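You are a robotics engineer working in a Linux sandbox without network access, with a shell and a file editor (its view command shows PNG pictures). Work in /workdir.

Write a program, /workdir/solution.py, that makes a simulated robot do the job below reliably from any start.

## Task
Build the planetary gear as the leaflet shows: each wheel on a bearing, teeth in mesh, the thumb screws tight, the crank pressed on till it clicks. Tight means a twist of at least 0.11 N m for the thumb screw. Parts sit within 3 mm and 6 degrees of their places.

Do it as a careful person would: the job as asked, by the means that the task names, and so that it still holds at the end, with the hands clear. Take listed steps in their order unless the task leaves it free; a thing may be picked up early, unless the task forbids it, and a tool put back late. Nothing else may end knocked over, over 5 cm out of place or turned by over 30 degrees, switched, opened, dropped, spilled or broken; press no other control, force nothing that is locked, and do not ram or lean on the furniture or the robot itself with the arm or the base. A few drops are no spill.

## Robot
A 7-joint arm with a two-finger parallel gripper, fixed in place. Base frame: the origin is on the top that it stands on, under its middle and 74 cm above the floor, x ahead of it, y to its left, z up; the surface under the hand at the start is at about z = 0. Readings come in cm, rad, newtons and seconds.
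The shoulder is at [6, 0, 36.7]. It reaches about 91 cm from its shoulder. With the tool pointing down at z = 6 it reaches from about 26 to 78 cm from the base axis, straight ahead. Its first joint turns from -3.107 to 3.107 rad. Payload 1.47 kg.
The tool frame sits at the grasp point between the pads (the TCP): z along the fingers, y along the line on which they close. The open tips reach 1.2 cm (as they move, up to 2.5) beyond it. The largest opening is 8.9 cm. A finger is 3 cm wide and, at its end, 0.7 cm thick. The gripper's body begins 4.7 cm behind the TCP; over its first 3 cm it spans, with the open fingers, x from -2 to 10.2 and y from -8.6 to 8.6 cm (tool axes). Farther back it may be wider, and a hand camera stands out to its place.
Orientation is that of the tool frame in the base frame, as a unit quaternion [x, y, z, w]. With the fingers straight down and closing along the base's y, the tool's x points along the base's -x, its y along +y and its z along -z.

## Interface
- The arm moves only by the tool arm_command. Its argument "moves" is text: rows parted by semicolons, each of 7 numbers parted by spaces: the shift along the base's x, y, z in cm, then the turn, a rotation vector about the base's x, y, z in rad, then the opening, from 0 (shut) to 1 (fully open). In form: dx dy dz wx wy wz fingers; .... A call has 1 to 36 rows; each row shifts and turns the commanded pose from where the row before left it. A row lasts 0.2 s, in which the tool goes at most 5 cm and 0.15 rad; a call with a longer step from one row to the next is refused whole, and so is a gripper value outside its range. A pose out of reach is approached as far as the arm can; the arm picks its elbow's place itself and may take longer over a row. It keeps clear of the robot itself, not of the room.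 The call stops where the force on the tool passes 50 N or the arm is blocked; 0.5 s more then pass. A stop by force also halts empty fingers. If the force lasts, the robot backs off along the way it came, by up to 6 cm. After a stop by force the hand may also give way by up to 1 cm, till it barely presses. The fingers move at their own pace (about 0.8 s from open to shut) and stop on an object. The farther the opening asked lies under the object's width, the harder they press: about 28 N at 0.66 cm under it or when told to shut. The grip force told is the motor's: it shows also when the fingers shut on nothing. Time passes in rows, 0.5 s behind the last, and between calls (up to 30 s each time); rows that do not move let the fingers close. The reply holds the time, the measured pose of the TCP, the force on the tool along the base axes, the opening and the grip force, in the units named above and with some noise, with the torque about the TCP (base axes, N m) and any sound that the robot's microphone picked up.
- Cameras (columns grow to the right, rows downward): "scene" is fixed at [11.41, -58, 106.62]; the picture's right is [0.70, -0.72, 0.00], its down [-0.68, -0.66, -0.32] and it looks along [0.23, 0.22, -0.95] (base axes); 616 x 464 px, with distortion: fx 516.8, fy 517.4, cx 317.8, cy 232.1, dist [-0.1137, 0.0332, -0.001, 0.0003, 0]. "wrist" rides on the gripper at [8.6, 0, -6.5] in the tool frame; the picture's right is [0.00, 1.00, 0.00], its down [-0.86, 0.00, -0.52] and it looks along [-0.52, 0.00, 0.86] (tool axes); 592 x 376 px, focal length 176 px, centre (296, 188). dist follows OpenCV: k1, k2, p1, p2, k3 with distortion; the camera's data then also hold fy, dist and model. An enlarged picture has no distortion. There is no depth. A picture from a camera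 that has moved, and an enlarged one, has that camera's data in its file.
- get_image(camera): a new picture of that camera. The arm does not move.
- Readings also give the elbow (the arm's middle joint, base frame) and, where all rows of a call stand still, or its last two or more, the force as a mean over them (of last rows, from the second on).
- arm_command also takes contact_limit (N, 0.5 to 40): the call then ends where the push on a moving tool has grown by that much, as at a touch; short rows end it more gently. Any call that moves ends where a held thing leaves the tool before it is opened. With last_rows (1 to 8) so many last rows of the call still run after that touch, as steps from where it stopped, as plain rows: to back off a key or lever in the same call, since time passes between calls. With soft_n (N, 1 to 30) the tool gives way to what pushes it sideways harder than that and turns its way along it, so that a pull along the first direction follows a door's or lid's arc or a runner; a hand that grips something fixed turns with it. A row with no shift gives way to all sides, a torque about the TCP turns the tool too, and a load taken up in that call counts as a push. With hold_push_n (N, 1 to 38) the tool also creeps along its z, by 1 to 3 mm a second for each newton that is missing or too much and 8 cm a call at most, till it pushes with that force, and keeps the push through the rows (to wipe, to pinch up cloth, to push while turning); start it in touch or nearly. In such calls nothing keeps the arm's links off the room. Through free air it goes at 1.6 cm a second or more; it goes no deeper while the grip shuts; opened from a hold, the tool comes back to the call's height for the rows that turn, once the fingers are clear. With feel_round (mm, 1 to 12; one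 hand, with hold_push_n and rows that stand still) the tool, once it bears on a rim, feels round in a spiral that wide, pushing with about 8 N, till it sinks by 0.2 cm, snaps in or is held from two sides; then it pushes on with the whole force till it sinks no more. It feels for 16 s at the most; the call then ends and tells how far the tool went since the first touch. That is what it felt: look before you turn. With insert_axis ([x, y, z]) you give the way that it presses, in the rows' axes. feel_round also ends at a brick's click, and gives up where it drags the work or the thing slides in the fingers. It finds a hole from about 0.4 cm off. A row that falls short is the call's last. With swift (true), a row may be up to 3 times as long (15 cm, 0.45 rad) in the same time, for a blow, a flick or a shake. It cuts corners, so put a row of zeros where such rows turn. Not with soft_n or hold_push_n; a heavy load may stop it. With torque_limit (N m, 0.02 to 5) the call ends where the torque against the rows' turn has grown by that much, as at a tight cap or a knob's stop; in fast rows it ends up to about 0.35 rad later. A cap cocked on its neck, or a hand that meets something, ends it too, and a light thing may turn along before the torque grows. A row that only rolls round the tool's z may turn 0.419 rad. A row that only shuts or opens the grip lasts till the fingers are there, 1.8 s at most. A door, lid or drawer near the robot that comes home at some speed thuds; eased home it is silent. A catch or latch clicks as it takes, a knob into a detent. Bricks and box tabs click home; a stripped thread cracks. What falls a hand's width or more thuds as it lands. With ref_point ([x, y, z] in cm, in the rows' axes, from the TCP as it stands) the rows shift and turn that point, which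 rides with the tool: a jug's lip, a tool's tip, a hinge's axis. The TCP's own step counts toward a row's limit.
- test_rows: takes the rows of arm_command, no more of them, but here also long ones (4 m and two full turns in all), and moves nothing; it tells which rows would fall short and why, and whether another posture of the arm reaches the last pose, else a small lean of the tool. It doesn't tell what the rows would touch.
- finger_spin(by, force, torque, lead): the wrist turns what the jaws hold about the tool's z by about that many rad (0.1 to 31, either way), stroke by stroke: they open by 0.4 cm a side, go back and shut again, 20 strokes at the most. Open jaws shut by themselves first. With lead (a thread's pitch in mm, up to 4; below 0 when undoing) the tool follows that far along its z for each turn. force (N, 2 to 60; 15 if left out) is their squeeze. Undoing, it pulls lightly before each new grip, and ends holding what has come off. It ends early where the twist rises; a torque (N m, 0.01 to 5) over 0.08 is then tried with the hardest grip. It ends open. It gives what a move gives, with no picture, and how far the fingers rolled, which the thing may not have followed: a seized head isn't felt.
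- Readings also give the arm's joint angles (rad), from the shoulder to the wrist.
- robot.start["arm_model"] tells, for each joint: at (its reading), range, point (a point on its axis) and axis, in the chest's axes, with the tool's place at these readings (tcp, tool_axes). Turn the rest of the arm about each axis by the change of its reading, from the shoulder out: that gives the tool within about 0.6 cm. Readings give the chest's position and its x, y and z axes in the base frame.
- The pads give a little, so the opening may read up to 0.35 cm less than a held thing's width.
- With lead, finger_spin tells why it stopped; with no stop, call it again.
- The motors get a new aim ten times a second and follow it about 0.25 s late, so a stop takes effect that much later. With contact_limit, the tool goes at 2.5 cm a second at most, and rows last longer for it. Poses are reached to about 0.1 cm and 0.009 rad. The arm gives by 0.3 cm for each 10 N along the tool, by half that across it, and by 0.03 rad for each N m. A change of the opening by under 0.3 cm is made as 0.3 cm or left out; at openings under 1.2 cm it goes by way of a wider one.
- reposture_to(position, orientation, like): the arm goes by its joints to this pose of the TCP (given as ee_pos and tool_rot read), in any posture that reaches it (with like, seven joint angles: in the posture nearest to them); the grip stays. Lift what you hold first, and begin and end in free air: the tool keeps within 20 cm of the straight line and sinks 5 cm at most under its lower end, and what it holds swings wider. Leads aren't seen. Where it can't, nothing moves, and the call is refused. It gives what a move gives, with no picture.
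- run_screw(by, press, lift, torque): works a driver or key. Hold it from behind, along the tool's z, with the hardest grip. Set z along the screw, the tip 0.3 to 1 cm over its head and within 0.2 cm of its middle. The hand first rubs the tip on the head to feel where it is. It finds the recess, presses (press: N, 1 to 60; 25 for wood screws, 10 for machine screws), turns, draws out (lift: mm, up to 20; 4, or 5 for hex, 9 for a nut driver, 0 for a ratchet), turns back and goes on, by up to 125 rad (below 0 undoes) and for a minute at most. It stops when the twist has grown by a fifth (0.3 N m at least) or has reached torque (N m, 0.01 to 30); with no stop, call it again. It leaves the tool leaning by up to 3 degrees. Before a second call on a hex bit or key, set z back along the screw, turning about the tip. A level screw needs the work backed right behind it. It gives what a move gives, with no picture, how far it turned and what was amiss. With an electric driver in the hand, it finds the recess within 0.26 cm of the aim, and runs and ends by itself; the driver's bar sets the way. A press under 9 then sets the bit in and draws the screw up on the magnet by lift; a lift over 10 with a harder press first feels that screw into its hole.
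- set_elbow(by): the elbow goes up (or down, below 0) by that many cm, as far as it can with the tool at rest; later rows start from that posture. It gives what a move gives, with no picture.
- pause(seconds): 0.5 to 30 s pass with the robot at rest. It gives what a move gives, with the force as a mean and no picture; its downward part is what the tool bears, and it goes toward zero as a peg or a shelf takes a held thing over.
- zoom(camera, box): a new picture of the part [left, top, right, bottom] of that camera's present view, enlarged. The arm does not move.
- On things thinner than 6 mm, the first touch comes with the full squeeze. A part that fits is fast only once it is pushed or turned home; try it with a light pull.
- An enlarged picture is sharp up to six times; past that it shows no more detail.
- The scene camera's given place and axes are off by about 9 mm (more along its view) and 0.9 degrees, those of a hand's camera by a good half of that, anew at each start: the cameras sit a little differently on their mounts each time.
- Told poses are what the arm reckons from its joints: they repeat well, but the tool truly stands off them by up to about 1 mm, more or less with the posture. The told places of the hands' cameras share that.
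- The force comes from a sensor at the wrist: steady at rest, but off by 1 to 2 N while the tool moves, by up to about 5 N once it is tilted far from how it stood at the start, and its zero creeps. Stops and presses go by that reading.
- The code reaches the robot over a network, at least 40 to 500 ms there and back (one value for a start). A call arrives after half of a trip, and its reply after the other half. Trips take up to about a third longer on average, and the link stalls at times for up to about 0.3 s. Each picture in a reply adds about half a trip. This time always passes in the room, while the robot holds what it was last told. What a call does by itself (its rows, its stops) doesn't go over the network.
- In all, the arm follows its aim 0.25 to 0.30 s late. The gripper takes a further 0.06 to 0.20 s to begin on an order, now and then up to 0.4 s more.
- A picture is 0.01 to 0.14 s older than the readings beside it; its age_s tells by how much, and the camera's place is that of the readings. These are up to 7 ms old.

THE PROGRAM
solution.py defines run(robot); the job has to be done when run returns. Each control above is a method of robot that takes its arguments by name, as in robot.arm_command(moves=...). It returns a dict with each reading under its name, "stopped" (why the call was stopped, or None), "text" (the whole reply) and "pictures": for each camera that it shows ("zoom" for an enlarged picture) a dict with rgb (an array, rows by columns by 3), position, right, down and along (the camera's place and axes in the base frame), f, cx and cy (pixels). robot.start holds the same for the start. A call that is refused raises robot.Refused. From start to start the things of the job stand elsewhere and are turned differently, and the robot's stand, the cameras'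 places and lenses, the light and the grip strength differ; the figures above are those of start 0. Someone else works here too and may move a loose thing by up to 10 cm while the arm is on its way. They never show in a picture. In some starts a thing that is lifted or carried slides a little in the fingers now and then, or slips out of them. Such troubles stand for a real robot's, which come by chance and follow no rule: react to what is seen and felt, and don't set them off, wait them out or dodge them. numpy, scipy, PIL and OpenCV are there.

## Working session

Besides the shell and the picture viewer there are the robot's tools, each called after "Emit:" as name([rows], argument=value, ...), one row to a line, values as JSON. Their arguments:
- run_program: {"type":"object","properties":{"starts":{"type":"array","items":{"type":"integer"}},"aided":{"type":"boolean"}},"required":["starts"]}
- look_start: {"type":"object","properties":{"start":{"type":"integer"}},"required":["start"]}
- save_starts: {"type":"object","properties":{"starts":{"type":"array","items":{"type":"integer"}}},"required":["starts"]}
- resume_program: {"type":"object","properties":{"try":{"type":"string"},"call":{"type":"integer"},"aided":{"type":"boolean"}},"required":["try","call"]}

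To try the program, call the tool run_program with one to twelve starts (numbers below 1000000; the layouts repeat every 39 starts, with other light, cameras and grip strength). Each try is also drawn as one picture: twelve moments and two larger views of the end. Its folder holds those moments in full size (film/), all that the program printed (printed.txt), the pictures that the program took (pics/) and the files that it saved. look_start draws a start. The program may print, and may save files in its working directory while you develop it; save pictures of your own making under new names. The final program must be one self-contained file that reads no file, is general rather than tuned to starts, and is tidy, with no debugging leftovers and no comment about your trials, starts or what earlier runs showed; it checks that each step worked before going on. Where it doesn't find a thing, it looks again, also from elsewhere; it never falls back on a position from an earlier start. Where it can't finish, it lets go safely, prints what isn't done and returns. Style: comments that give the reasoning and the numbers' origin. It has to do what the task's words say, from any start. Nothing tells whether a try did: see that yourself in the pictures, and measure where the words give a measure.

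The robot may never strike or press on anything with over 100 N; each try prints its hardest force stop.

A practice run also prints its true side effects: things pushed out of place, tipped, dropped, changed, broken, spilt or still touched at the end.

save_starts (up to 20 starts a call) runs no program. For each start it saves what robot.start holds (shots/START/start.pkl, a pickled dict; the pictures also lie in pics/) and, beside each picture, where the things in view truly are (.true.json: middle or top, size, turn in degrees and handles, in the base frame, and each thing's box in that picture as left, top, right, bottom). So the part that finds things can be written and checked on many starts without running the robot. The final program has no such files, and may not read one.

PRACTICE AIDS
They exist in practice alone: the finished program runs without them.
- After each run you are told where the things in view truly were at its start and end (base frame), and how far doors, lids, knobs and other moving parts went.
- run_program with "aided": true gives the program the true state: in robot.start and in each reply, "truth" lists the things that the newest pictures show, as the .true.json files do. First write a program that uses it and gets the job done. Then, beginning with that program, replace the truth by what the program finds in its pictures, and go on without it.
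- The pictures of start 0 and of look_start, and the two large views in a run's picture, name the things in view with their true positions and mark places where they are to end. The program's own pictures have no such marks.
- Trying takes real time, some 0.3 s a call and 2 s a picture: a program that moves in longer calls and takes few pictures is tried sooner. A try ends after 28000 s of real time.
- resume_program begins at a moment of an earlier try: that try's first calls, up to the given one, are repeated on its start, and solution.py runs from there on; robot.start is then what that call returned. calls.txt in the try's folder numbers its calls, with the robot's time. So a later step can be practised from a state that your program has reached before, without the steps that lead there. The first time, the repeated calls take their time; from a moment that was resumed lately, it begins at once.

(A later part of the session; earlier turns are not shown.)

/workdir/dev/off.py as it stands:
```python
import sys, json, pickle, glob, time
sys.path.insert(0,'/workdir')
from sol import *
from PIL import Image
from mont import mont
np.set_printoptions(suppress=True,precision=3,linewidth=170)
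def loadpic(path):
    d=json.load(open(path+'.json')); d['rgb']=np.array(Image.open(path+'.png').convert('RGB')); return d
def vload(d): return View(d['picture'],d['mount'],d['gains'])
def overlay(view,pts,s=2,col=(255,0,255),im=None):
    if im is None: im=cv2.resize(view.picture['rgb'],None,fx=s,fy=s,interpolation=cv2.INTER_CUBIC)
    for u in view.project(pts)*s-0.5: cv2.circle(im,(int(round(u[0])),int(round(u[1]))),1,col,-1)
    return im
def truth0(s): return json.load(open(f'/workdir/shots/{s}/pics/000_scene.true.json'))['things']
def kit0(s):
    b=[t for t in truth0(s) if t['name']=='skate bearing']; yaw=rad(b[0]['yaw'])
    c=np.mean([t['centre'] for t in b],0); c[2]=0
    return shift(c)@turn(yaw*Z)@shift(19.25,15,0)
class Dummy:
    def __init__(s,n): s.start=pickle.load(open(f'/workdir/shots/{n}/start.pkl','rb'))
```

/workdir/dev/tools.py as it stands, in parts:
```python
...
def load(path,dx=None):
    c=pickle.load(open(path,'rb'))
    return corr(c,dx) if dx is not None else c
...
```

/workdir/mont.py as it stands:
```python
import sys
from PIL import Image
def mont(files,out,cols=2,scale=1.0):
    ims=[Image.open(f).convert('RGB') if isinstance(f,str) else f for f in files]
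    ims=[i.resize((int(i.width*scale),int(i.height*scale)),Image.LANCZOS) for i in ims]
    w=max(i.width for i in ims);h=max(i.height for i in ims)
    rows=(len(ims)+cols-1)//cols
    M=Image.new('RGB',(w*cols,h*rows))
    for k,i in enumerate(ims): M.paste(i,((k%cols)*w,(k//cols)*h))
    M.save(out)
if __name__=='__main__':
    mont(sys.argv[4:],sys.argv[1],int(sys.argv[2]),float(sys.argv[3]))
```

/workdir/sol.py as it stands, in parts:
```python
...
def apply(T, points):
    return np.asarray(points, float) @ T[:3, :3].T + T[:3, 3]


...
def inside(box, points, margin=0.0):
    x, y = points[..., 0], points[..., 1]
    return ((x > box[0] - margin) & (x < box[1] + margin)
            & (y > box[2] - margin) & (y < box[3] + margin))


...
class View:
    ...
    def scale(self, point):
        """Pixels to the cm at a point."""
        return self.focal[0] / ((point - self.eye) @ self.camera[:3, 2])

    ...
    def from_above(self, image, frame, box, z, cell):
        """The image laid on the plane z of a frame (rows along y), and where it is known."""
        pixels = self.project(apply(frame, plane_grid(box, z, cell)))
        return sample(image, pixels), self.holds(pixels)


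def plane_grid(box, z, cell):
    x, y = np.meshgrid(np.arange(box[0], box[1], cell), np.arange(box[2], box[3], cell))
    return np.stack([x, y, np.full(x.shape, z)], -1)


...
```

Emit:
run_program(starts=[0,2,3,4,6,8,10,12,16,17], aided=true)

```text
start 0: the program ran to its end; ended at 184 s after 111 calls; force stops 0; side effects: none; picture: runs/006_start0/film.png
truly, at the start (base frame, cm): skate bearing middle [9.8, -19.9, 1.8], turned -45.0 degrees; skate bearing middle [13.6, -23.8, 1.8], turned -45.0 degrees; skate bearing middle [17.5, -27.7, 1.8], turned -45.0 degrees; skate bearing middle [21.4, -31.6, 1.8], turned -45.0 degrees; planet gear middle [2.0, -21.3, 1.1], turned -123.0 degrees; brass spacer middle [43.7, -59.0, 1.9], turned 160.0 degrees; planet gear middle [29.7, -35.9, 1.5], turned 113.0 degrees; brass spacer middle [53.1, -61.4, 1.1], turned -169.0 degrees; planet gear middle [53.8, -26.3, 1.5], turned 117.0 degrees; brass spacer middle [59.7, -54.2, 1.1], turned -57.0 degrees; sun gear middle [14.9, -34.3, 3.8], turned 48.0 degrees; ring gear middle [28.8, -12.2, 1.6], turned -45.0 degrees; carrier bridge middle [62.3, -40.8, 1.2], turned -114.0 degrees; thumb screw middle [33.0, -39.6, 1.7], turned 35.0 degrees; thumb screw middle [25.7, -40.4, 1.7], turned 138.0 degrees; thumb screw middle [51.4, -45.9, 1.7], turned 2.0 degrees
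truly, at the end (base frame, cm): skate bearing middle [21.4, -31.6, 1.8], turned -45.0 degrees; planet gear middle [2.0, -21.3, 1.1], turned -123.0 degrees; brass spacer middle [43.7, -59.0, 1.9], turned 160.0 degrees; planet gear middle [29.7, -35.9, 1.5], turned 113.0 degrees; brass spacer middle [53.1, -61.4, 1.1], turned -169.0 degrees; planet gear middle [53.8, -26.3, 1.5], turned 117.0 degrees; brass spacer middle [59.7, -54.2, 1.1], turned -57.0 degrees; sun gear middle [14.9, -34.3, 3.8], turned 48.0 degrees; ring gear middle [28.8, -12.2, 1.6], turned -45.0 degrees; carrier bridge middle [62.3, -40.8, 1.2], turned -114.0 degrees; thumb screw middle [33.0, -39.6, 1.7], turned 35.0 degrees; thumb screw middle [25.7, -40.4, 1.7], turned 138.0 degrees; thumb screw middle [51.4, -45.9, 1.7], turned 2.0 degrees; hand crank middle [38.3, -55.6, 1.7], turned -5.0 degrees; red sprocket middle [54.6, -67.0, 1.1], turned -45.0 degrees; blue handwheel middle [60.7, -61.0, 1.1], turned -28.0 degrees
cal [ 0.113 -0.037 -0.796 -0.001 -0.004  0.002] [ 39.901 -28.831  -0.005] -45.02
bearings [-19.374 -15.03    1.805] 57.21826910972595
done 211.73375964164734

start 2: the program ran to its end; ended at 142 s after 104 calls; force stops 0; side effects: none; picture: runs/006_start2/film.png
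truly, at the start (base frame, cm): skate bearing middle [2.7, -27.0, 1.8], turned -45.0 degrees; skate bearing middle [6.6, -30.9, 1.8], turned -45.0 degrees; skate bearing middle [10.5, -34.8, 1.8], turned -45.0 degrees; skate bearing middle [14.4, -38.7, 1.8], turned -45.0 degrees; planet gear middle [8.1, -22.6, 1.5], turned -45.0 degrees; brass spacer middle [41.9, -30.8, 1.9], turned 50.0 degrees; planet gear middle [10.8, -44.5, 1.1], turned -11.0 degrees; brass spacer middle [55.0, -48.5, 1.9], turned 101.0 degrees; planet gear middle [16.7, -29.4, 1.5], turned 132.0 degrees; brass spacer middle [48.1, -65.6, 1.1], turned 151.0 degrees; sun gear middle [-4.6, -29.1, 3.7], turned -177.0 degrees; ring gear middle [21.8, -19.2, 1.6], turned -45.0 degrees; carrier bridge middle [51.0, -39.3, 1.2], turned 9.0 degrees; thumb screw middle [44.8, -66.6, 1.7], turned 10.0 degrees; thumb screw middle [51.4, -61.5, 1.0], turned 40.0 degrees; thumb screw middle [44.7, -59.3, 1.7], turned 68.0 degrees
truly, at the end (base frame, cm): skate bearing middle [2.7, -27.0, 1.8], turned -45.0 degrees; skate bearing middle [6.6, -30.9, 1.8], turned -45.0 degrees; skate bearing middle [10.5, -34.8, 1.8], turned -45.0 degrees; skate bearing middle [14.4, -38.7, 1.8], turned -45.0 degrees; planet gear middle [8.1, -22.6, 1.5], turned -45.0 degrees; planet gear middle [10.8, -44.5, 1.1], turned -11.0 degrees; brass spacer middle [55.0, -48.5, 1.9], turned 101.0 degrees; planet gear middle [16.7, -29.4, 1.5], turned 132.0 degrees; brass spacer middle [48.1, -65.6, 1.1], turned 151.0 degrees; sun gear middle [-4.6, -29.1, 3.7], turned -177.0 degrees; ring gear middle [21.8, -19.2, 1.6], turned -45.0 degrees; carrier bridge middle [51.0, -39.3, 1.2], turned 9.0 degrees; thumb screw middle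 [44.8, -66.6, 1.7], turned 10.0 degrees; thumb screw middle [51.4, -61.5, 1.0], turned 40.0 degrees; thumb screw middle [44.7, -59.3, 1.7], turned 68.0 degrees; hand crank middle [24.0, -50.0, 1.9], turned -112.0 degrees
cal [ 0.507  0.345  0.475 -0.007 -0.008 -0.002] [ 32.702 -35.762  -0.009] -45.02
bearings [-19.131 -15.027   1.809] 51.41434693336487
done 187.92877459526062

start 3: the program ran to its end; ended at 160 s after 105 calls; force stops 0; side effects: none; picture: runs/006_start3/film.png
truly, at the start (base frame, cm): skate bearing middle [21.0, -22.2, 1.8], turned 0.0 degrees; skate bearing middle [26.5, -22.2, 1.8], turned 0.0 degrees; skate bearing middle [32.0, -22.2, 1.8], turned 0.0 degrees; skate bearing middle [37.5, -22.2, 1.8], turned 0.0 degrees; planet gear middle [21.7, -15.2, 1.5], turned 0.0 degrees; brass spacer middle [67.0, -22.9, 1.9], turned -33.0 degrees; planet gear middle [33.2, -28.7, 1.2], turned -101.0 degrees; brass spacer middle [75.2, -10.3, 1.9], turned 32.0 degrees; planet gear middle [47.1, 4.5, 1.5], turned -169.0 degrees; brass spacer middle [74.4, -28.0, 1.1], turned 102.0 degrees; sun gear middle [49.0, -21.3, 4.1], turned -23.0 degrees; ring gear middle [29.0, -3.2, 1.6], turned 0.0 degrees; carrier bridge middle [67.0, -2.8, 1.2], turned 0.0 degrees; thumb screw middle [69.2, -11.1, 1.7], turned 46.0 degrees; thumb screw middle [70.6, 4.3, 1.7], turned 177.0 degrees; thumb screw middle [59.3, 0.9, 1.7], turned -98.0 degrees
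truly, at the end (base frame, cm): skate bearing middle [21.0, -22.2, 1.8], turned 0.0 degrees; skate bearing middle [26.5, -22.2, 1.8], turned 0.0 degrees; skate bearing middle [32.0, -22.2, 1.8], turned 0.0 degrees; skate bearing middle [37.5, -22.2, 1.8], turned 0.0 degrees; planet gear middle [21.7, -15.2, 1.5], turned 0.0 degrees; brass spacer middle [67.0, -22.9, 1.9], turned -33.0 degrees; planet gear middle [33.2, -28.7, 1.2], turned -101.0 degrees; brass spacer middle [75.2, -10.3, 1.9], turned 32.0 degrees; planet gear middle [47.1, 4.5, 1.5], turned -169.0 degrees; brass spacer middle [74.4, -28.0, 1.1], turned 102.0 degrees; sun gear middle [49.0, -21.3, 4.1], turned -23.0 degrees; ring gear middle [29.0, -3.2, 1.6], turned 0.0 degrees; carrier bridge middle [67.0, -2.8, 1.2], turned 0.0 degrees; thumb screw middle [69.2, -11.1, 1.7], turned 46.0 degrees; thumb screw middle [70.6, 4.3, 1.7], turned 177.0 degrees; thumb screw middle [59.3, 0.9, 1.7], turned -98.0 degrees
cal [ 0.057 -0.328  0.094  0.001 -0.008 -0.   ] [48.553 -7.152 -0.053] -0.02
bearings [-19.297 -15.056   1.853] 54.255611181259155
done 195.00197505950928

start 4: the program ran to its end; ended at 131 s after 102 calls; force stops 0; side effects: none; picture: runs/006_start4/film.png
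truly, at the start (base frame, cm): skate bearing middle [2.7, -27.0, 1.8], turned -45.0 degrees; skate bearing middle [6.6, -30.9, 1.8], turned -45.0 degrees; skate bearing middle [10.5, -34.8, 1.8], turned -45.0 degrees; skate bearing middle [14.4, -38.7, 1.8], turned -45.0 degrees; planet gear middle [10.7, -27.7, 1.5], turned -148.0 degrees; brass spacer middle [56.6, -44.2, 1.9], turned 21.0 degrees; planet gear middle [20.7, -53.7, 1.2], turned -123.0 degrees; brass spacer middle [37.2, -26.3, 1.9], turned 176.0 degrees; planet gear middle [18.3, -32.7, 1.5], turned -5.0 degrees; brass spacer middle [24.9, -57.9, 0.6], turned -45.0 degrees; sun gear middle [14.2, -47.5, 3.8], turned 138.0 degrees; ring gear middle [21.8, -19.2, 1.6], turned -45.0 degrees; carrier bridge middle [52.1, -50.0, 1.2], turned 122.0 degrees; thumb screw middle [29.4, -58.8, 1.7], turned 28.0 degrees; thumb screw middle [37.1, -53.7, 1.7], turned 122.0 degrees; thumb screw middle [30.0, -51.3, 1.7], turned 41.0 degrees
truly, at the end (base frame, cm): skate bearing middle [2.7, -27.0, 1.8], turned -45.0 degrees; skate bearing middle [6.6, -30.9, 1.8], turned -45.0 degrees; skate bearing middle [10.5, -34.8, 1.8], turned -45.0 degrees; skate bearing middle [14.4, -38.7, 1.8], turned -45.0 degrees; planet gear middle [10.7, -27.7, 1.5], turned -148.0 degrees; brass spacer middle [56.6, -44.2, 1.9], turned 21.0 degrees; planet gear middle [20.7, -53.7, 1.2], turned -123.0 degrees; brass spacer middle [37.2, -26.3, 1.9], turned 176.0 degrees; planet gear middle [18.3, -32.7, 1.5], turned -5.0 degrees; brass spacer middle [24.9, -57.9, 0.6], turned -45.0 degrees; sun gear middle [14.2, -47.5, 3.8], turned 138.0 degrees; ring gear middle [21.8, -19.2, 1.6], turned -45.0 degrees; carrier bridge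 middle [52.1, -50.0, 1.2], turned 122.0 degrees; thumb screw middle [29.4, -58.8, 1.7], turned 28.0 degrees; thumb screw middle [37.1, -53.7, 1.7], turned 122.0 degrees; thumb screw middle [30.0, -51.3, 1.7], turned 41.0 degrees
cal [ 0.332  0.184 -0.724  0.008  0.007 -0.   ] [ 32.631 -35.771  -0.092] -45.11
bearings [-19.063 -15.001   1.892] 48.69371581077576
done 165.24613666534424

start 6: the program ran to its end; ended at 181 s after 108 calls; force stops 0; side effects: none; picture: runs/006_start6/film.png
truly, at the start (base frame, cm): skate bearing middle [21.0, -17.2, 1.8], turned 0.0 degrees; skate bearing middle [26.5, -17.2, 1.8], turned 0.0 degrees; skate bearing middle [32.0, -17.2, 1.8], turned 0.0 degrees; skate bearing middle [37.5, -17.2, 1.8], turned 0.0 degrees; planet gear middle [31.4, -9.3, 1.5], turned -120.0 degrees; brass spacer middle [66.2, -11.3, 1.9], turned -174.0 degrees; planet gear middle [42.4, -15.7, 1.5], turned -104.0 degrees; brass spacer middle [36.7, -21.3, 1.9], turned 158.0 degrees; planet gear middle [59.7, -23.0, 1.3], turned -115.0 degrees; brass spacer middle [64.0, 12.7, 0.6], turned 180.0 degrees; sun gear middle [78.1, -15.4, 4.1], turned -66.0 degrees; ring gear middle [29.0, 1.8, 1.6], turned 0.0 degrees; carrier bridge middle [67.0, 2.2, 1.2], turned 0.0 degrees; thumb screw middle [59.9, 7.6, 1.7], turned -126.0 degrees; thumb screw middle [67.6, -18.9, 1.7], turned -178.0 degrees; thumb screw middle [73.8, 8.2, 1.7], turned -153.0 degrees
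truly, at the end (base frame, cm): skate bearing middle [21.0, -17.2, 1.8], turned 0.0 degrees; skate bearing middle [26.5, -17.2, 1.8], turned 0.0 degrees; skate bearing middle [32.0, -17.2, 1.8], turned 0.0 degrees; skate bearing middle [37.5, -17.2, 1.8], turned 0.0 degrees; planet gear middle [31.4, -9.3, 1.5], turned -120.0 degrees; brass spacer middle [66.2, -11.3, 1.9], turned -174.0 degrees; planet gear middle [42.4, -15.7, 1.5], turned -104.0 degrees; brass spacer middle [36.7, -21.3, 1.9], turned 158.0 degrees; planet gear middle [59.7, -23.0, 1.3], turned -115.0 degrees; brass spacer middle [64.0, 12.7, 0.6], turned 180.0 degrees; sun gear middle [78.1, -15.4, 4.1], turned -66.0 degrees; ring gear middle [29.0, 1.8, 1.6], turned 0.0 degrees; carrier bridge middle [67.0, 2.2, 1.2], turned 0.0 degrees; thumb screw middle [59.9, 7.6, 1.7], turned -126.0 degrees; thumb screw middle [67.6, -18.9, 1.7], turned -178.0 degrees; thumb screw middle [73.8, 8.2, 1.7], turned -153.0 degrees
cal [ 0.224 -0.259  0.354  0.002  0.003 -0.01 ] [48.422 -2.169 -0.097] 0.11
bearings [-19.202 -14.993   1.897] 63.30888867378235
done 191.15441584587097

start 8: the program ran to its end; ended at 233 s after 113 calls; force stops 0; side effects: none; picture: runs/006_start8/film.png
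truly, at the start (base frame, cm): skate bearing middle [16.0, -17.2, 1.8], turned 0.0 degrees; skate bearing middle [21.5, -17.2, 1.8], turned 0.0 degrees; skate bearing middle [27.0, -17.2, 1.8], turned 0.0 degrees; skate bearing middle [32.5, -17.2, 1.8], turned 0.0 degrees; planet gear middle [43.7, -23.2, 1.2], turned -21.0 degrees; brass spacer middle [69.6, 7.8, 1.9], turned -56.0 degrees; planet gear middle [26.5, -10.9, 1.5], turned -100.0 degrees; brass spacer middle [58.0, -12.9, 1.9], turned -147.0 degrees; planet gear middle [38.6, -15.3, 1.5], turned 67.0 degrees; brass spacer middle [65.1, -5.5, 1.9], turned 92.0 degrees; sun gear middle [29.6, -23.9, 3.7], turned 140.0 degrees; ring gear middle [24.0, 1.8, 1.6], turned 0.0 degrees; carrier bridge middle [72.2, -10.3, 1.2], turned 98.0 degrees; thumb screw middle [47.4, 9.8, 1.7], turned -73.0 degrees; thumb screw middle [63.8, -22.3, 1.0], turned -165.0 degrees; thumb screw middle [57.2, -17.4, 1.7], turned -177.0 degrees
truly, at the end (base frame, cm): skate bearing middle [16.0, -17.2, 1.8], turned 0.0 degrees; skate bearing middle [21.5, -17.2, 1.8], turned 0.0 degrees; skate bearing middle [27.0, -17.2, 1.8], turned 0.0 degrees; skate bearing middle [32.5, -17.2, 1.8], turned 0.0 degrees; planet gear middle [43.7, -23.2, 1.2], turned -21.0 degrees; brass spacer middle [69.6, 7.8, 1.9], turned -56.0 degrees; planet gear middle [26.5, -10.9, 1.5], turned -100.0 degrees; brass spacer middle [58.0, -12.9, 1.9], turned -147.0 degrees; planet gear middle [38.6, -15.3, 1.5], turned 67.0 degrees; brass spacer middle [65.1, -5.5, 1.9], turned 92.0 degrees; sun gear middle [29.6, -23.9, 3.7], turned 140.0 degrees; ring gear middle [24.0, 1.8, 1.6], turned 0.0 degrees; carrier bridge middle [72.2, -10.3,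 1.2], turned 98.0 degrees; thumb screw middle [47.4, 9.8, 1.7], turned -73.0 degrees; thumb screw middle [63.8, -22.3, 1.0], turned -165.0 degrees; thumb screw middle [57.2, -17.4, 1.7], turned -177.0 degrees
cal [ 0.253  0.431 -0.557 -0.    -0.002 -0.007] [43.445 -2.068 -0.078] 0.05
bearings [-19.207 -15.117   1.878] 77.76460075378418
done 259.98563718795776

start 10: the program ran to its end; ended at 162 s after 100 calls; force stops 0; side effects: none; picture: runs/006_start10/film.png
truly, at the start (base frame, cm): skate bearing middle [21.0, -22.2, 1.8], turned 0.0 degrees; skate bearing middle [26.5, -22.2, 1.8], turned 0.0 degrees; skate bearing middle [32.0, -22.2, 1.8], turned 0.0 degrees; skate bearing middle [37.5, -22.2, 1.8], turned 0.0 degrees; planet gear middle [21.7, -15.2, 1.5], turned 0.0 degrees; brass spacer middle [70.7, -28.6, 0.7], turned -1.0 degrees; planet gear middle [31.4, -14.3, 1.5], turned 32.0 degrees; brass spacer middle [56.7, -19.1, 1.9], turned -77.0 degrees; planet gear middle [50.2, -26.7, 1.5], turned 7.0 degrees; brass spacer middle [74.3, -6.5, 1.9], turned 137.0 degrees; sun gear middle [60.4, -26.6, 4.1], turned -179.0 degrees; ring gear middle [29.0, -3.2, 1.6], turned 0.0 degrees; carrier bridge middle [77.1, -15.5, 1.2], turned -5.0 degrees; thumb screw middle [35.1, -25.6, 1.7], turned 138.0 degrees; thumb screw middle [63.9, -9.6, 1.7], turned 146.0 degrees; thumb screw middle [75.2, -28.8, 0.9], turned -111.0 degrees
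truly, at the end (base frame, cm): skate bearing middle [21.0, -22.2, 1.8], turned 0.0 degrees; skate bearing middle [26.5, -22.2, 1.8], turned 0.0 degrees; skate bearing middle [32.0, -22.2, 1.8], turned 0.0 degrees; skate bearing middle [37.5, -22.2, 1.8], turned 0.0 degrees; planet gear middle [21.7, -15.2, 1.5], turned 0.0 degrees; brass spacer middle [70.7, -28.6, 0.7], turned -1.0 degrees; planet gear middle [31.4, -14.3, 1.5], turned 32.0 degrees; brass spacer middle [56.7, -19.1, 1.9], turned -77.0 degrees; planet gear middle [50.2, -26.7, 1.5], turned 7.0 degrees; brass spacer middle [74.3, -6.5, 1.9], turned 137.0 degrees; sun gear middle [60.4, -26.6, 4.1], turned -179.0 degrees; ring gear middle [29.0, -3.2, 1.6], turned 0.0 degrees; carrier bridge middle [77.1, -15.5, 1.2], turned -5.0 degrees; thumb screw middle [35.1, -25.6, 1.7], turned 138.0 degrees; thumb screw middle [63.9, -9.6, 1.7], turned 146.0 degrees; thumb screw middle [75.2, -28.8, 0.9], turned -111.0 degrees
cal [-0.477 -0.022 -0.349 -0.008 -0.003  0.004] [48.581 -7.107 -0.116] 0.23
bearings [-19.393 -15.014   1.916] 52.854161977767944
done 184.47292232513428

start 12: the program ran to its end; ended at 172 s after 101 calls; force stops 0; side effects: none; picture: runs/006_start12/film.png
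truly, at the start (base frame, cm): skate bearing middle [27.2, 21.0, 1.8], turned 90.0 degrees; skate bearing middle [27.2, 26.5, 1.8], turned 90.0 degrees; skate bearing middle [27.2, 32.0, 1.8], turned 90.0 degrees; skate bearing middle [27.2, 37.5, 1.8], turned 90.0 degrees; planet gear middle [33.1, 16.0, 0.7], turned -103.0 degrees; brass spacer middle [22.6, 68.1, 1.9], turned -116.0 degrees; planet gear middle [25.3, 60.5, 1.7], turned 144.0 degrees; brass spacer middle [32.0, 46.7, 1.9], turned -32.0 degrees; planet gear middle [25.3, 44.6, 1.5], turned -148.0 degrees; brass spacer middle [26.6, 78.3, 1.9], turned -178.0 degrees; sun gear middle [31.0, 71.7, 4.1], turned 78.0 degrees; ring gear middle [8.2, 29.0, 1.6], turned 90.0 degrees; carrier bridge middle [10.5, 71.7, 1.2], turned -29.0 degrees; thumb screw middle [18.1, 35.7, 1.7], turned 44.0 degrees; thumb screw middle [22.7, 53.6, 1.7], turned -1.0 degrees; thumb screw middle [1.7, 53.8, 1.7], turned 113.0 degrees
truly, at the end (base frame, cm): planet gear middle [33.1, 16.0, 0.7], turned -103.0 degrees; brass spacer middle [22.6, 68.1, 1.9], turned -116.0 degrees; planet gear middle [25.3, 60.5, 1.7], turned 144.0 degrees; brass spacer middle [26.6, 78.3, 1.9], turned -178.0 degrees; sun gear middle [31.0, 71.7, 4.1], turned 78.0 degrees; ring gear middle [8.2, 29.0, 1.6], turned 90.0 degrees; carrier bridge middle [10.5, 71.7, 1.2], turned -29.0 degrees; thumb screw middle [18.1, 35.7, 1.7], turned 44.0 degrees; thumb screw middle [22.7, 53.6, 1.7], turned -1.0 degrees; thumb screw middle [1.7, 53.8, 1.7], turned 113.0 degrees; hand crank middle [10.0, 60.2, 1.9], turned 1.0 degrees; red sprocket middle [28.7, 86.0, 1.1], turned 90.0 degrees; blue handwheel middle [20.2, 86.0, 1.1], turned 107.0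 degrees; green bobbin middle [11.7, 86.0, 1.2], turned 124.0 degrees; gear kit board middle [15.7, 48.5, 1.0], turned 90.0 degrees; gear base middle [12.2, 48.5, 3.7], turned 90.0 degrees
cal [ 0.467 -0.011 -1.228 -0.014 -0.011  0.002] [12.22  48.374 -0.058] 90.09
bearings [-19.148 -14.95    1.858] 58.20357155799866
done 200.35289645195007

start 16: the program ran to its end; ended at 160 s after 111 calls; force stops 0; side effects: none; picture: runs/006_start16/film.png
truly, at the start (base frame, cm): skate bearing middle [21.0, -12.2, 1.8], turned 0.0 degrees; skate bearing middle [26.5, -12.2, 1.8], turned 0.0 degrees; skate bearing middle [32.0, -12.2, 1.8], turned 0.0 degrees; skate bearing middle [37.5, -12.2, 1.8], turned 0.0 degrees; planet gear middle [21.7, -5.2, 1.5], turned 0.0 degrees; brass spacer middle [67.5, -12.6, 1.9], turned -47.0 degrees; planet gear middle [38.3, -18.3, 1.2], turned 145.0 degrees; brass spacer middle [55.0, -15.7, 1.9], turned 93.0 degrees; planet gear middle [64.4, -18.6, 1.2], turned 103.0 degrees; brass spacer middle [47.8, -18.6, 1.1], turned 98.0 degrees; sun gear middle [49.9, 15.3, 4.1], turned -109.0 degrees; ring gear middle [29.0, 6.8, 1.6], turned 0.0 degrees; carrier bridge middle [62.5, 14.0, 1.2], turned -20.0 degrees; thumb screw middle [64.6, 3.9, 1.7], turned 121.0 degrees; thumb screw middle [49.7, -7.5, 1.7], turned 157.0 degrees; thumb screw middle [71.5, -6.8, 1.7], turned 34.0 degrees
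truly, at the end (base frame, cm): skate bearing middle [21.0, -12.2, 1.8], turned 0.0 degrees; skate bearing middle [26.5, -12.2, 1.8], turned 0.0 degrees; skate bearing middle [32.0, -12.2, 1.8], turned 0.0 degrees; skate bearing middle [37.5, -12.2, 1.8], turned 0.0 degrees; planet gear middle [21.7, -5.2, 1.5], turned 0.0 degrees; brass spacer middle [67.5, -12.6, 1.9], turned -47.0 degrees; planet gear middle [38.3, -18.3, 1.2], turned 145.0 degrees; brass spacer middle [55.0, -15.7, 1.9], turned 93.0 degrees; planet gear middle [64.4, -18.6, 1.2], turned 103.0 degrees; brass spacer middle [47.8, -18.6, 1.1], turned 98.0 degrees; sun gear middle [49.9, 15.3, 4.1], turned -109.0 degrees; ring gear middle [29.0, 6.8, 1.6], turned 0.0 degrees; carrier bridge middle [62.5, 14.0, 1.2], turned -20.0 degrees; thumb screw middle [64.6, 3.9, 1.7], turned 121.0 degrees; thumb screw middle [49.7, -7.5, 1.7], turned 157.0 degrees; thumb screw middle [71.5, -6.8, 1.7], turned 34.0 degrees
cal [-0.071  0.551  0.169  0.006  0.002 -0.004] [48.411  2.752 -0.076] 0.12
bearings [-19.193 -14.911   1.876] 53.27923560142517
done 177.76086139678955

start 17: the program ran to its end; ended at 136 s after 108 calls; force stops 0; side effects: none; picture: runs/006_start17/film.png
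truly, at the start (base frame, cm): skate bearing middle [2.7, -27.0, 1.8], turned -45.0 degrees; skate bearing middle [6.6, -30.9, 1.8], turned -45.0 degrees; skate bearing middle [10.5, -34.8, 1.8], turned -45.0 degrees; skate bearing middle [14.3, -38.7, 1.8], turned -45.0 degrees; planet gear middle [18.0, -31.1, 1.5], turned 26.0 degrees; brass spacer middle [16.1, -49.3, 0.6], turned -46.0 degrees; planet gear middle [39.1, -22.4, 1.2], turned 113.0 degrees; brass spacer middle [42.7, -42.6, 1.9], turned 105.0 degrees; planet gear middle [47.1, -31.1, 1.4], turned 150.0 degrees; brass spacer middle [51.3, -58.4, 1.9], turned 102.0 degrees; sun gear middle [18.1, -42.7, 4.1], turned -161.0 degrees; ring gear middle [21.8, -19.2, 1.6], turned -45.0 degrees; carrier bridge middle [53.3, -38.1, 1.2], turned 144.0 degrees; thumb screw middle [46.6, -52.5, 1.7], turned 146.0 degrees; thumb screw middle [33.4, -50.9, 1.7], turned 107.0 degrees; thumb screw middle [54.3, -53.3, 1.7], turned 40.0 degrees
truly, at the end (base frame, cm): skate bearing middle [2.7, -27.0, 1.8], turned -45.0 degrees; skate bearing middle [6.6, -30.9, 1.8], turned -45.0 degrees; skate bearing middle [10.5, -34.8, 1.8], turned -45.0 degrees; skate bearing middle [14.3, -38.7, 1.8], turned -45.0 degrees; planet gear middle [18.0, -31.1, 1.5], turned 26.0 degrees; brass spacer middle [16.1, -49.3, 0.6], turned -46.0 degrees; planet gear middle [39.1, -22.4, 1.2], turned 113.0 degrees; brass spacer middle [42.7, -42.6, 1.9], turned 105.0 degrees; planet gear middle [47.1, -31.1, 1.4], turned 150.0 degrees; brass spacer middle [51.3, -58.4, 1.9], turned 102.0 degrees; sun gear middle [18.1, -42.7, 4.1], turned -161.0 degrees; ring gear middle [21.8, -19.2, 1.6], turned -45.0 degrees; carrier bridge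 middle [53.3, -38.1, 1.2], turned 144.0 degrees; thumb screw middle [46.6, -52.5, 1.7], turned 146.0 degrees; thumb screw middle [33.4, -50.9, 1.7], turned 107.0 degrees; thumb screw middle [54.3, -53.3, 1.7], turned 40.0 degrees
cal [0.094 0.068 0.163 0.008 0.002 0.004] [ 32.826 -35.788  -0.075] -44.98
bearings [-19.265 -15.101   1.875] 48.73719882965088
done 171.41852617263794
```

```bash
cd /workdir && cat >> dev/off.py <<'E'
STARTS=[0,2,3,4,6,8,10,12,16,17]
def data(s): return pickle.load(open(f'/workdir/runs/006_start{s}/data.pkl','rb'))
E
python3 - <<'E'
import sys; sys.path.insert(0,'/workdir/dev')
from off import *
ims=[]
for s in (2,10,12,17):
    D=data(s); cell=0.08; M=np.zeros((550,1000,3),np.uint8)
    for box,d in D['survey']:
        v=vload(d); g,k=v.from_above(v.rgb,D['kit'],box,1.6,cell)
        r,c=int(round((box[2]+25)/cell)),int(round((box[0]+37)/cell)); g=np.clip(g,0,255)[:275,:200]; M[r:r+275,c:c+200]=g
    print(s,[round(vload(d).scale(apply(D['kit'],(b[0]+8,b[2]+11,1)))) for b,d in D['survey']])
    ims.append(Image.fromarray(M[::-1]))
mont(ims,'v/a.png',2)
E
```

```text
2 [13, 16, 17, 17, 18, 18, 18, 18, 15, 15]
10 [13, 13, 15, 15, 15, 16, 16, 16, 14, 15]
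12 [14, 13, 14, 14, 19, 21, 21, 21, 13, 13]
17 [14, 14, 14, 15, 15, 15, 15, 15, 15, 15]
```

View /workdir/v/a.png

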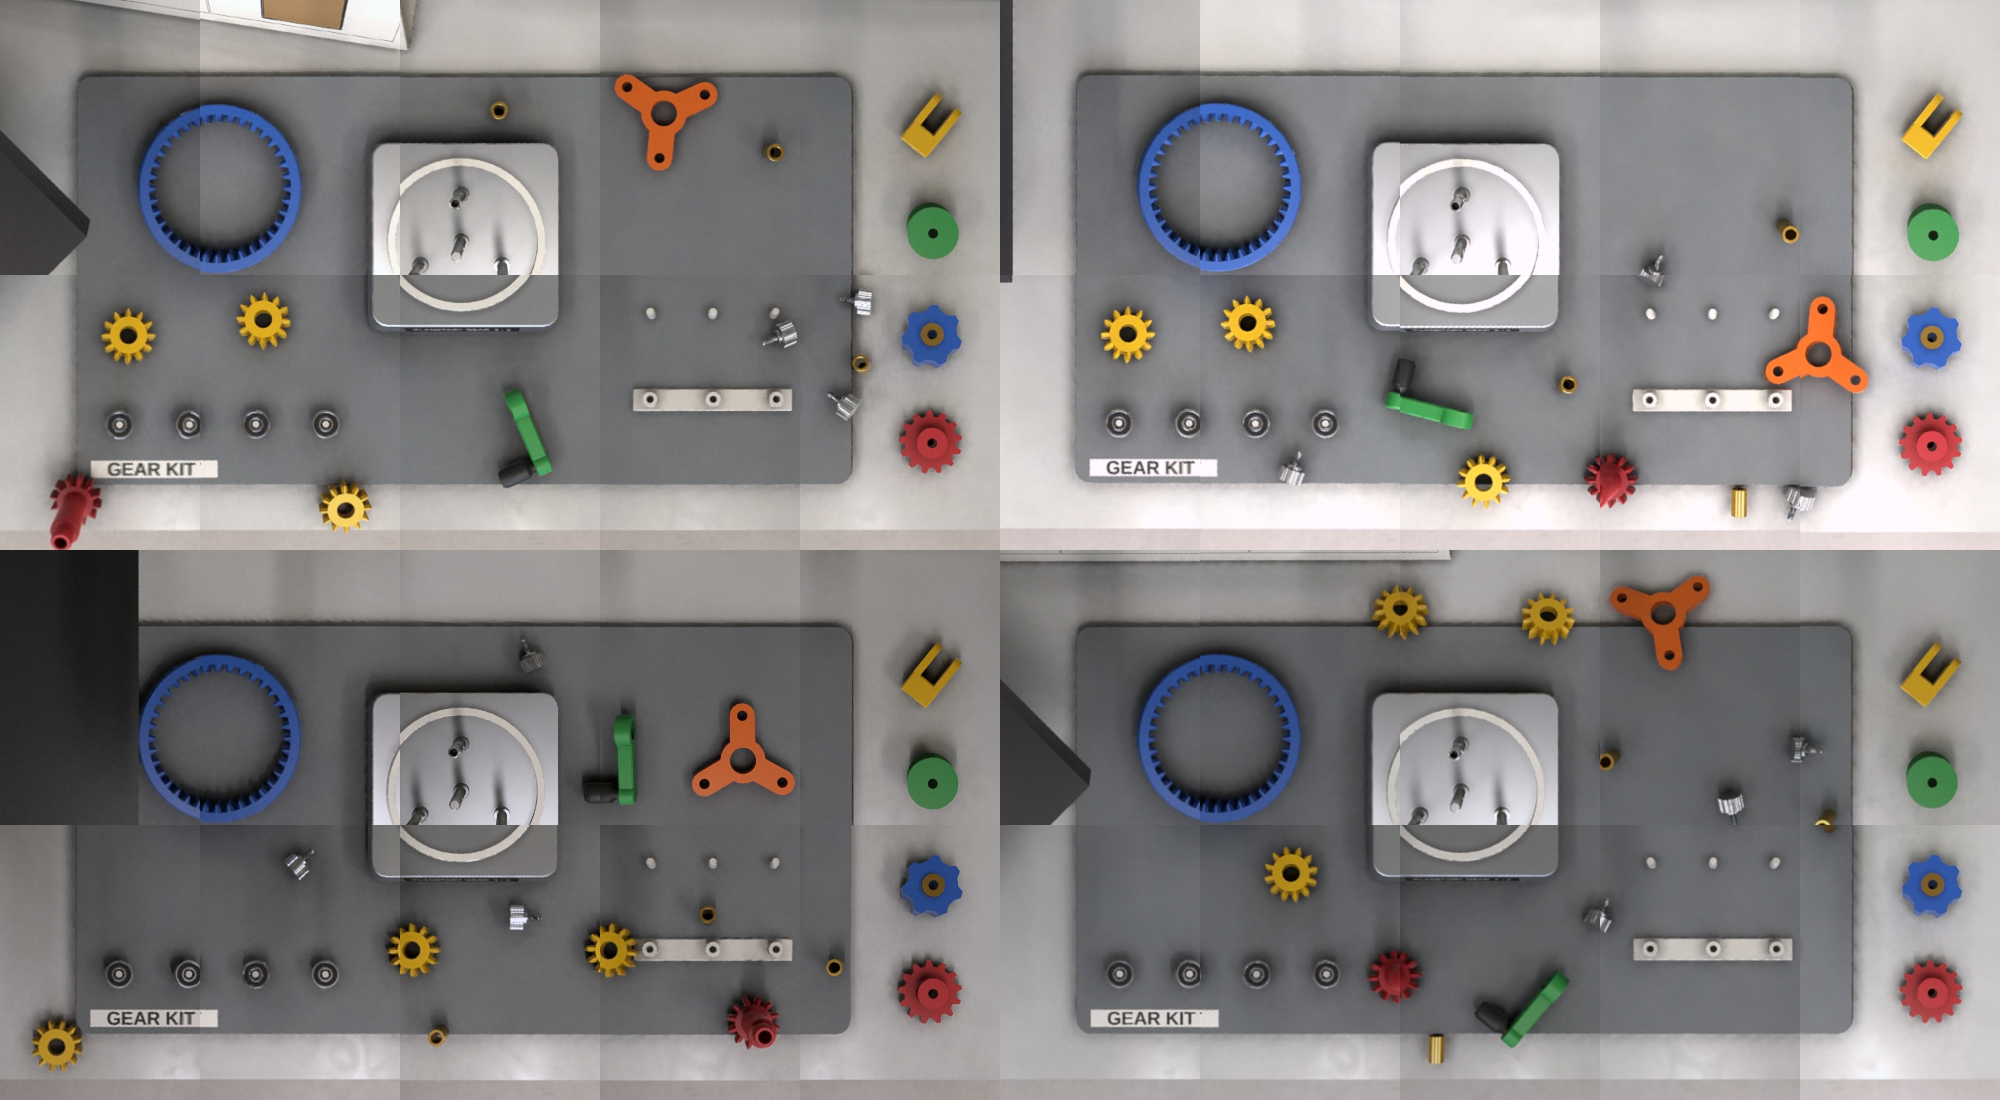

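```bash
cd /workdir && python3 - <<'E'
import sys; sys.path.insert(0,'/workdir/dev')
from off import *
cell=0.05; box=(-37,43,-26,19); acc=[]
for s in STARTS:
    D=data(s); L=[]
    for b,d in D['survey']:
        v=vload(d); g,k=v.from_above(v.light,D['kit'],box,0.8,cell)
        grid=plane_grid(box,0,cell); k&=inside(b,grid,0.5); g[~k]=np.nan; L.append(g)
    acc.append(np.nanmean(L,0).astype(np.float32))
M=np.nanmedian(acc,0); M=np.nan_to_num(M,nan=4.5)
xs=np.arange(box[0],box[1],cell); ys=np.arange(box[2],box[3],cell)
def edge(p,c,lo,hi):
    g=np.gradient(p); m=(c>lo)&(c<hi); i=np.argsort(-abs(g[m]))[:1]; return c[m][i].round(2)
px=M[(ys>-5)&(ys<10)].mean(0); py=M[:,(xs>-15)&(xs<25)].mean(1)
print(edge(px,xs,-33,-29),edge(px,xs,29,33),edge(py,ys,-22,-18),edge(py,ys,11,15),edge(py,ys,-25.5,-22))
im=np.clip((M-4.2)*200,0,255).astype(np.uint8)[::-1]
im=cv2.cvtColor(im,cv2.COLOR_GRAY2RGB)
for x in range(-35,43,5): im[:,int((x-box[0])/cell)]=(255,0,0)
for y in range(-25,19,5): im[im.shape[0]-1-int((y-box[2])/cell)]=(255,0,0)
Image.fromarray(im).save('v/a.png')
E
```

```text
[-30.9] [31.1] [-19.95] [12.95] [-25.5]<stdin>:9: RuntimeWarning: Mean of empty slice
<stdin>:10: RuntimeWarning: All-NaN slice encountered
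```

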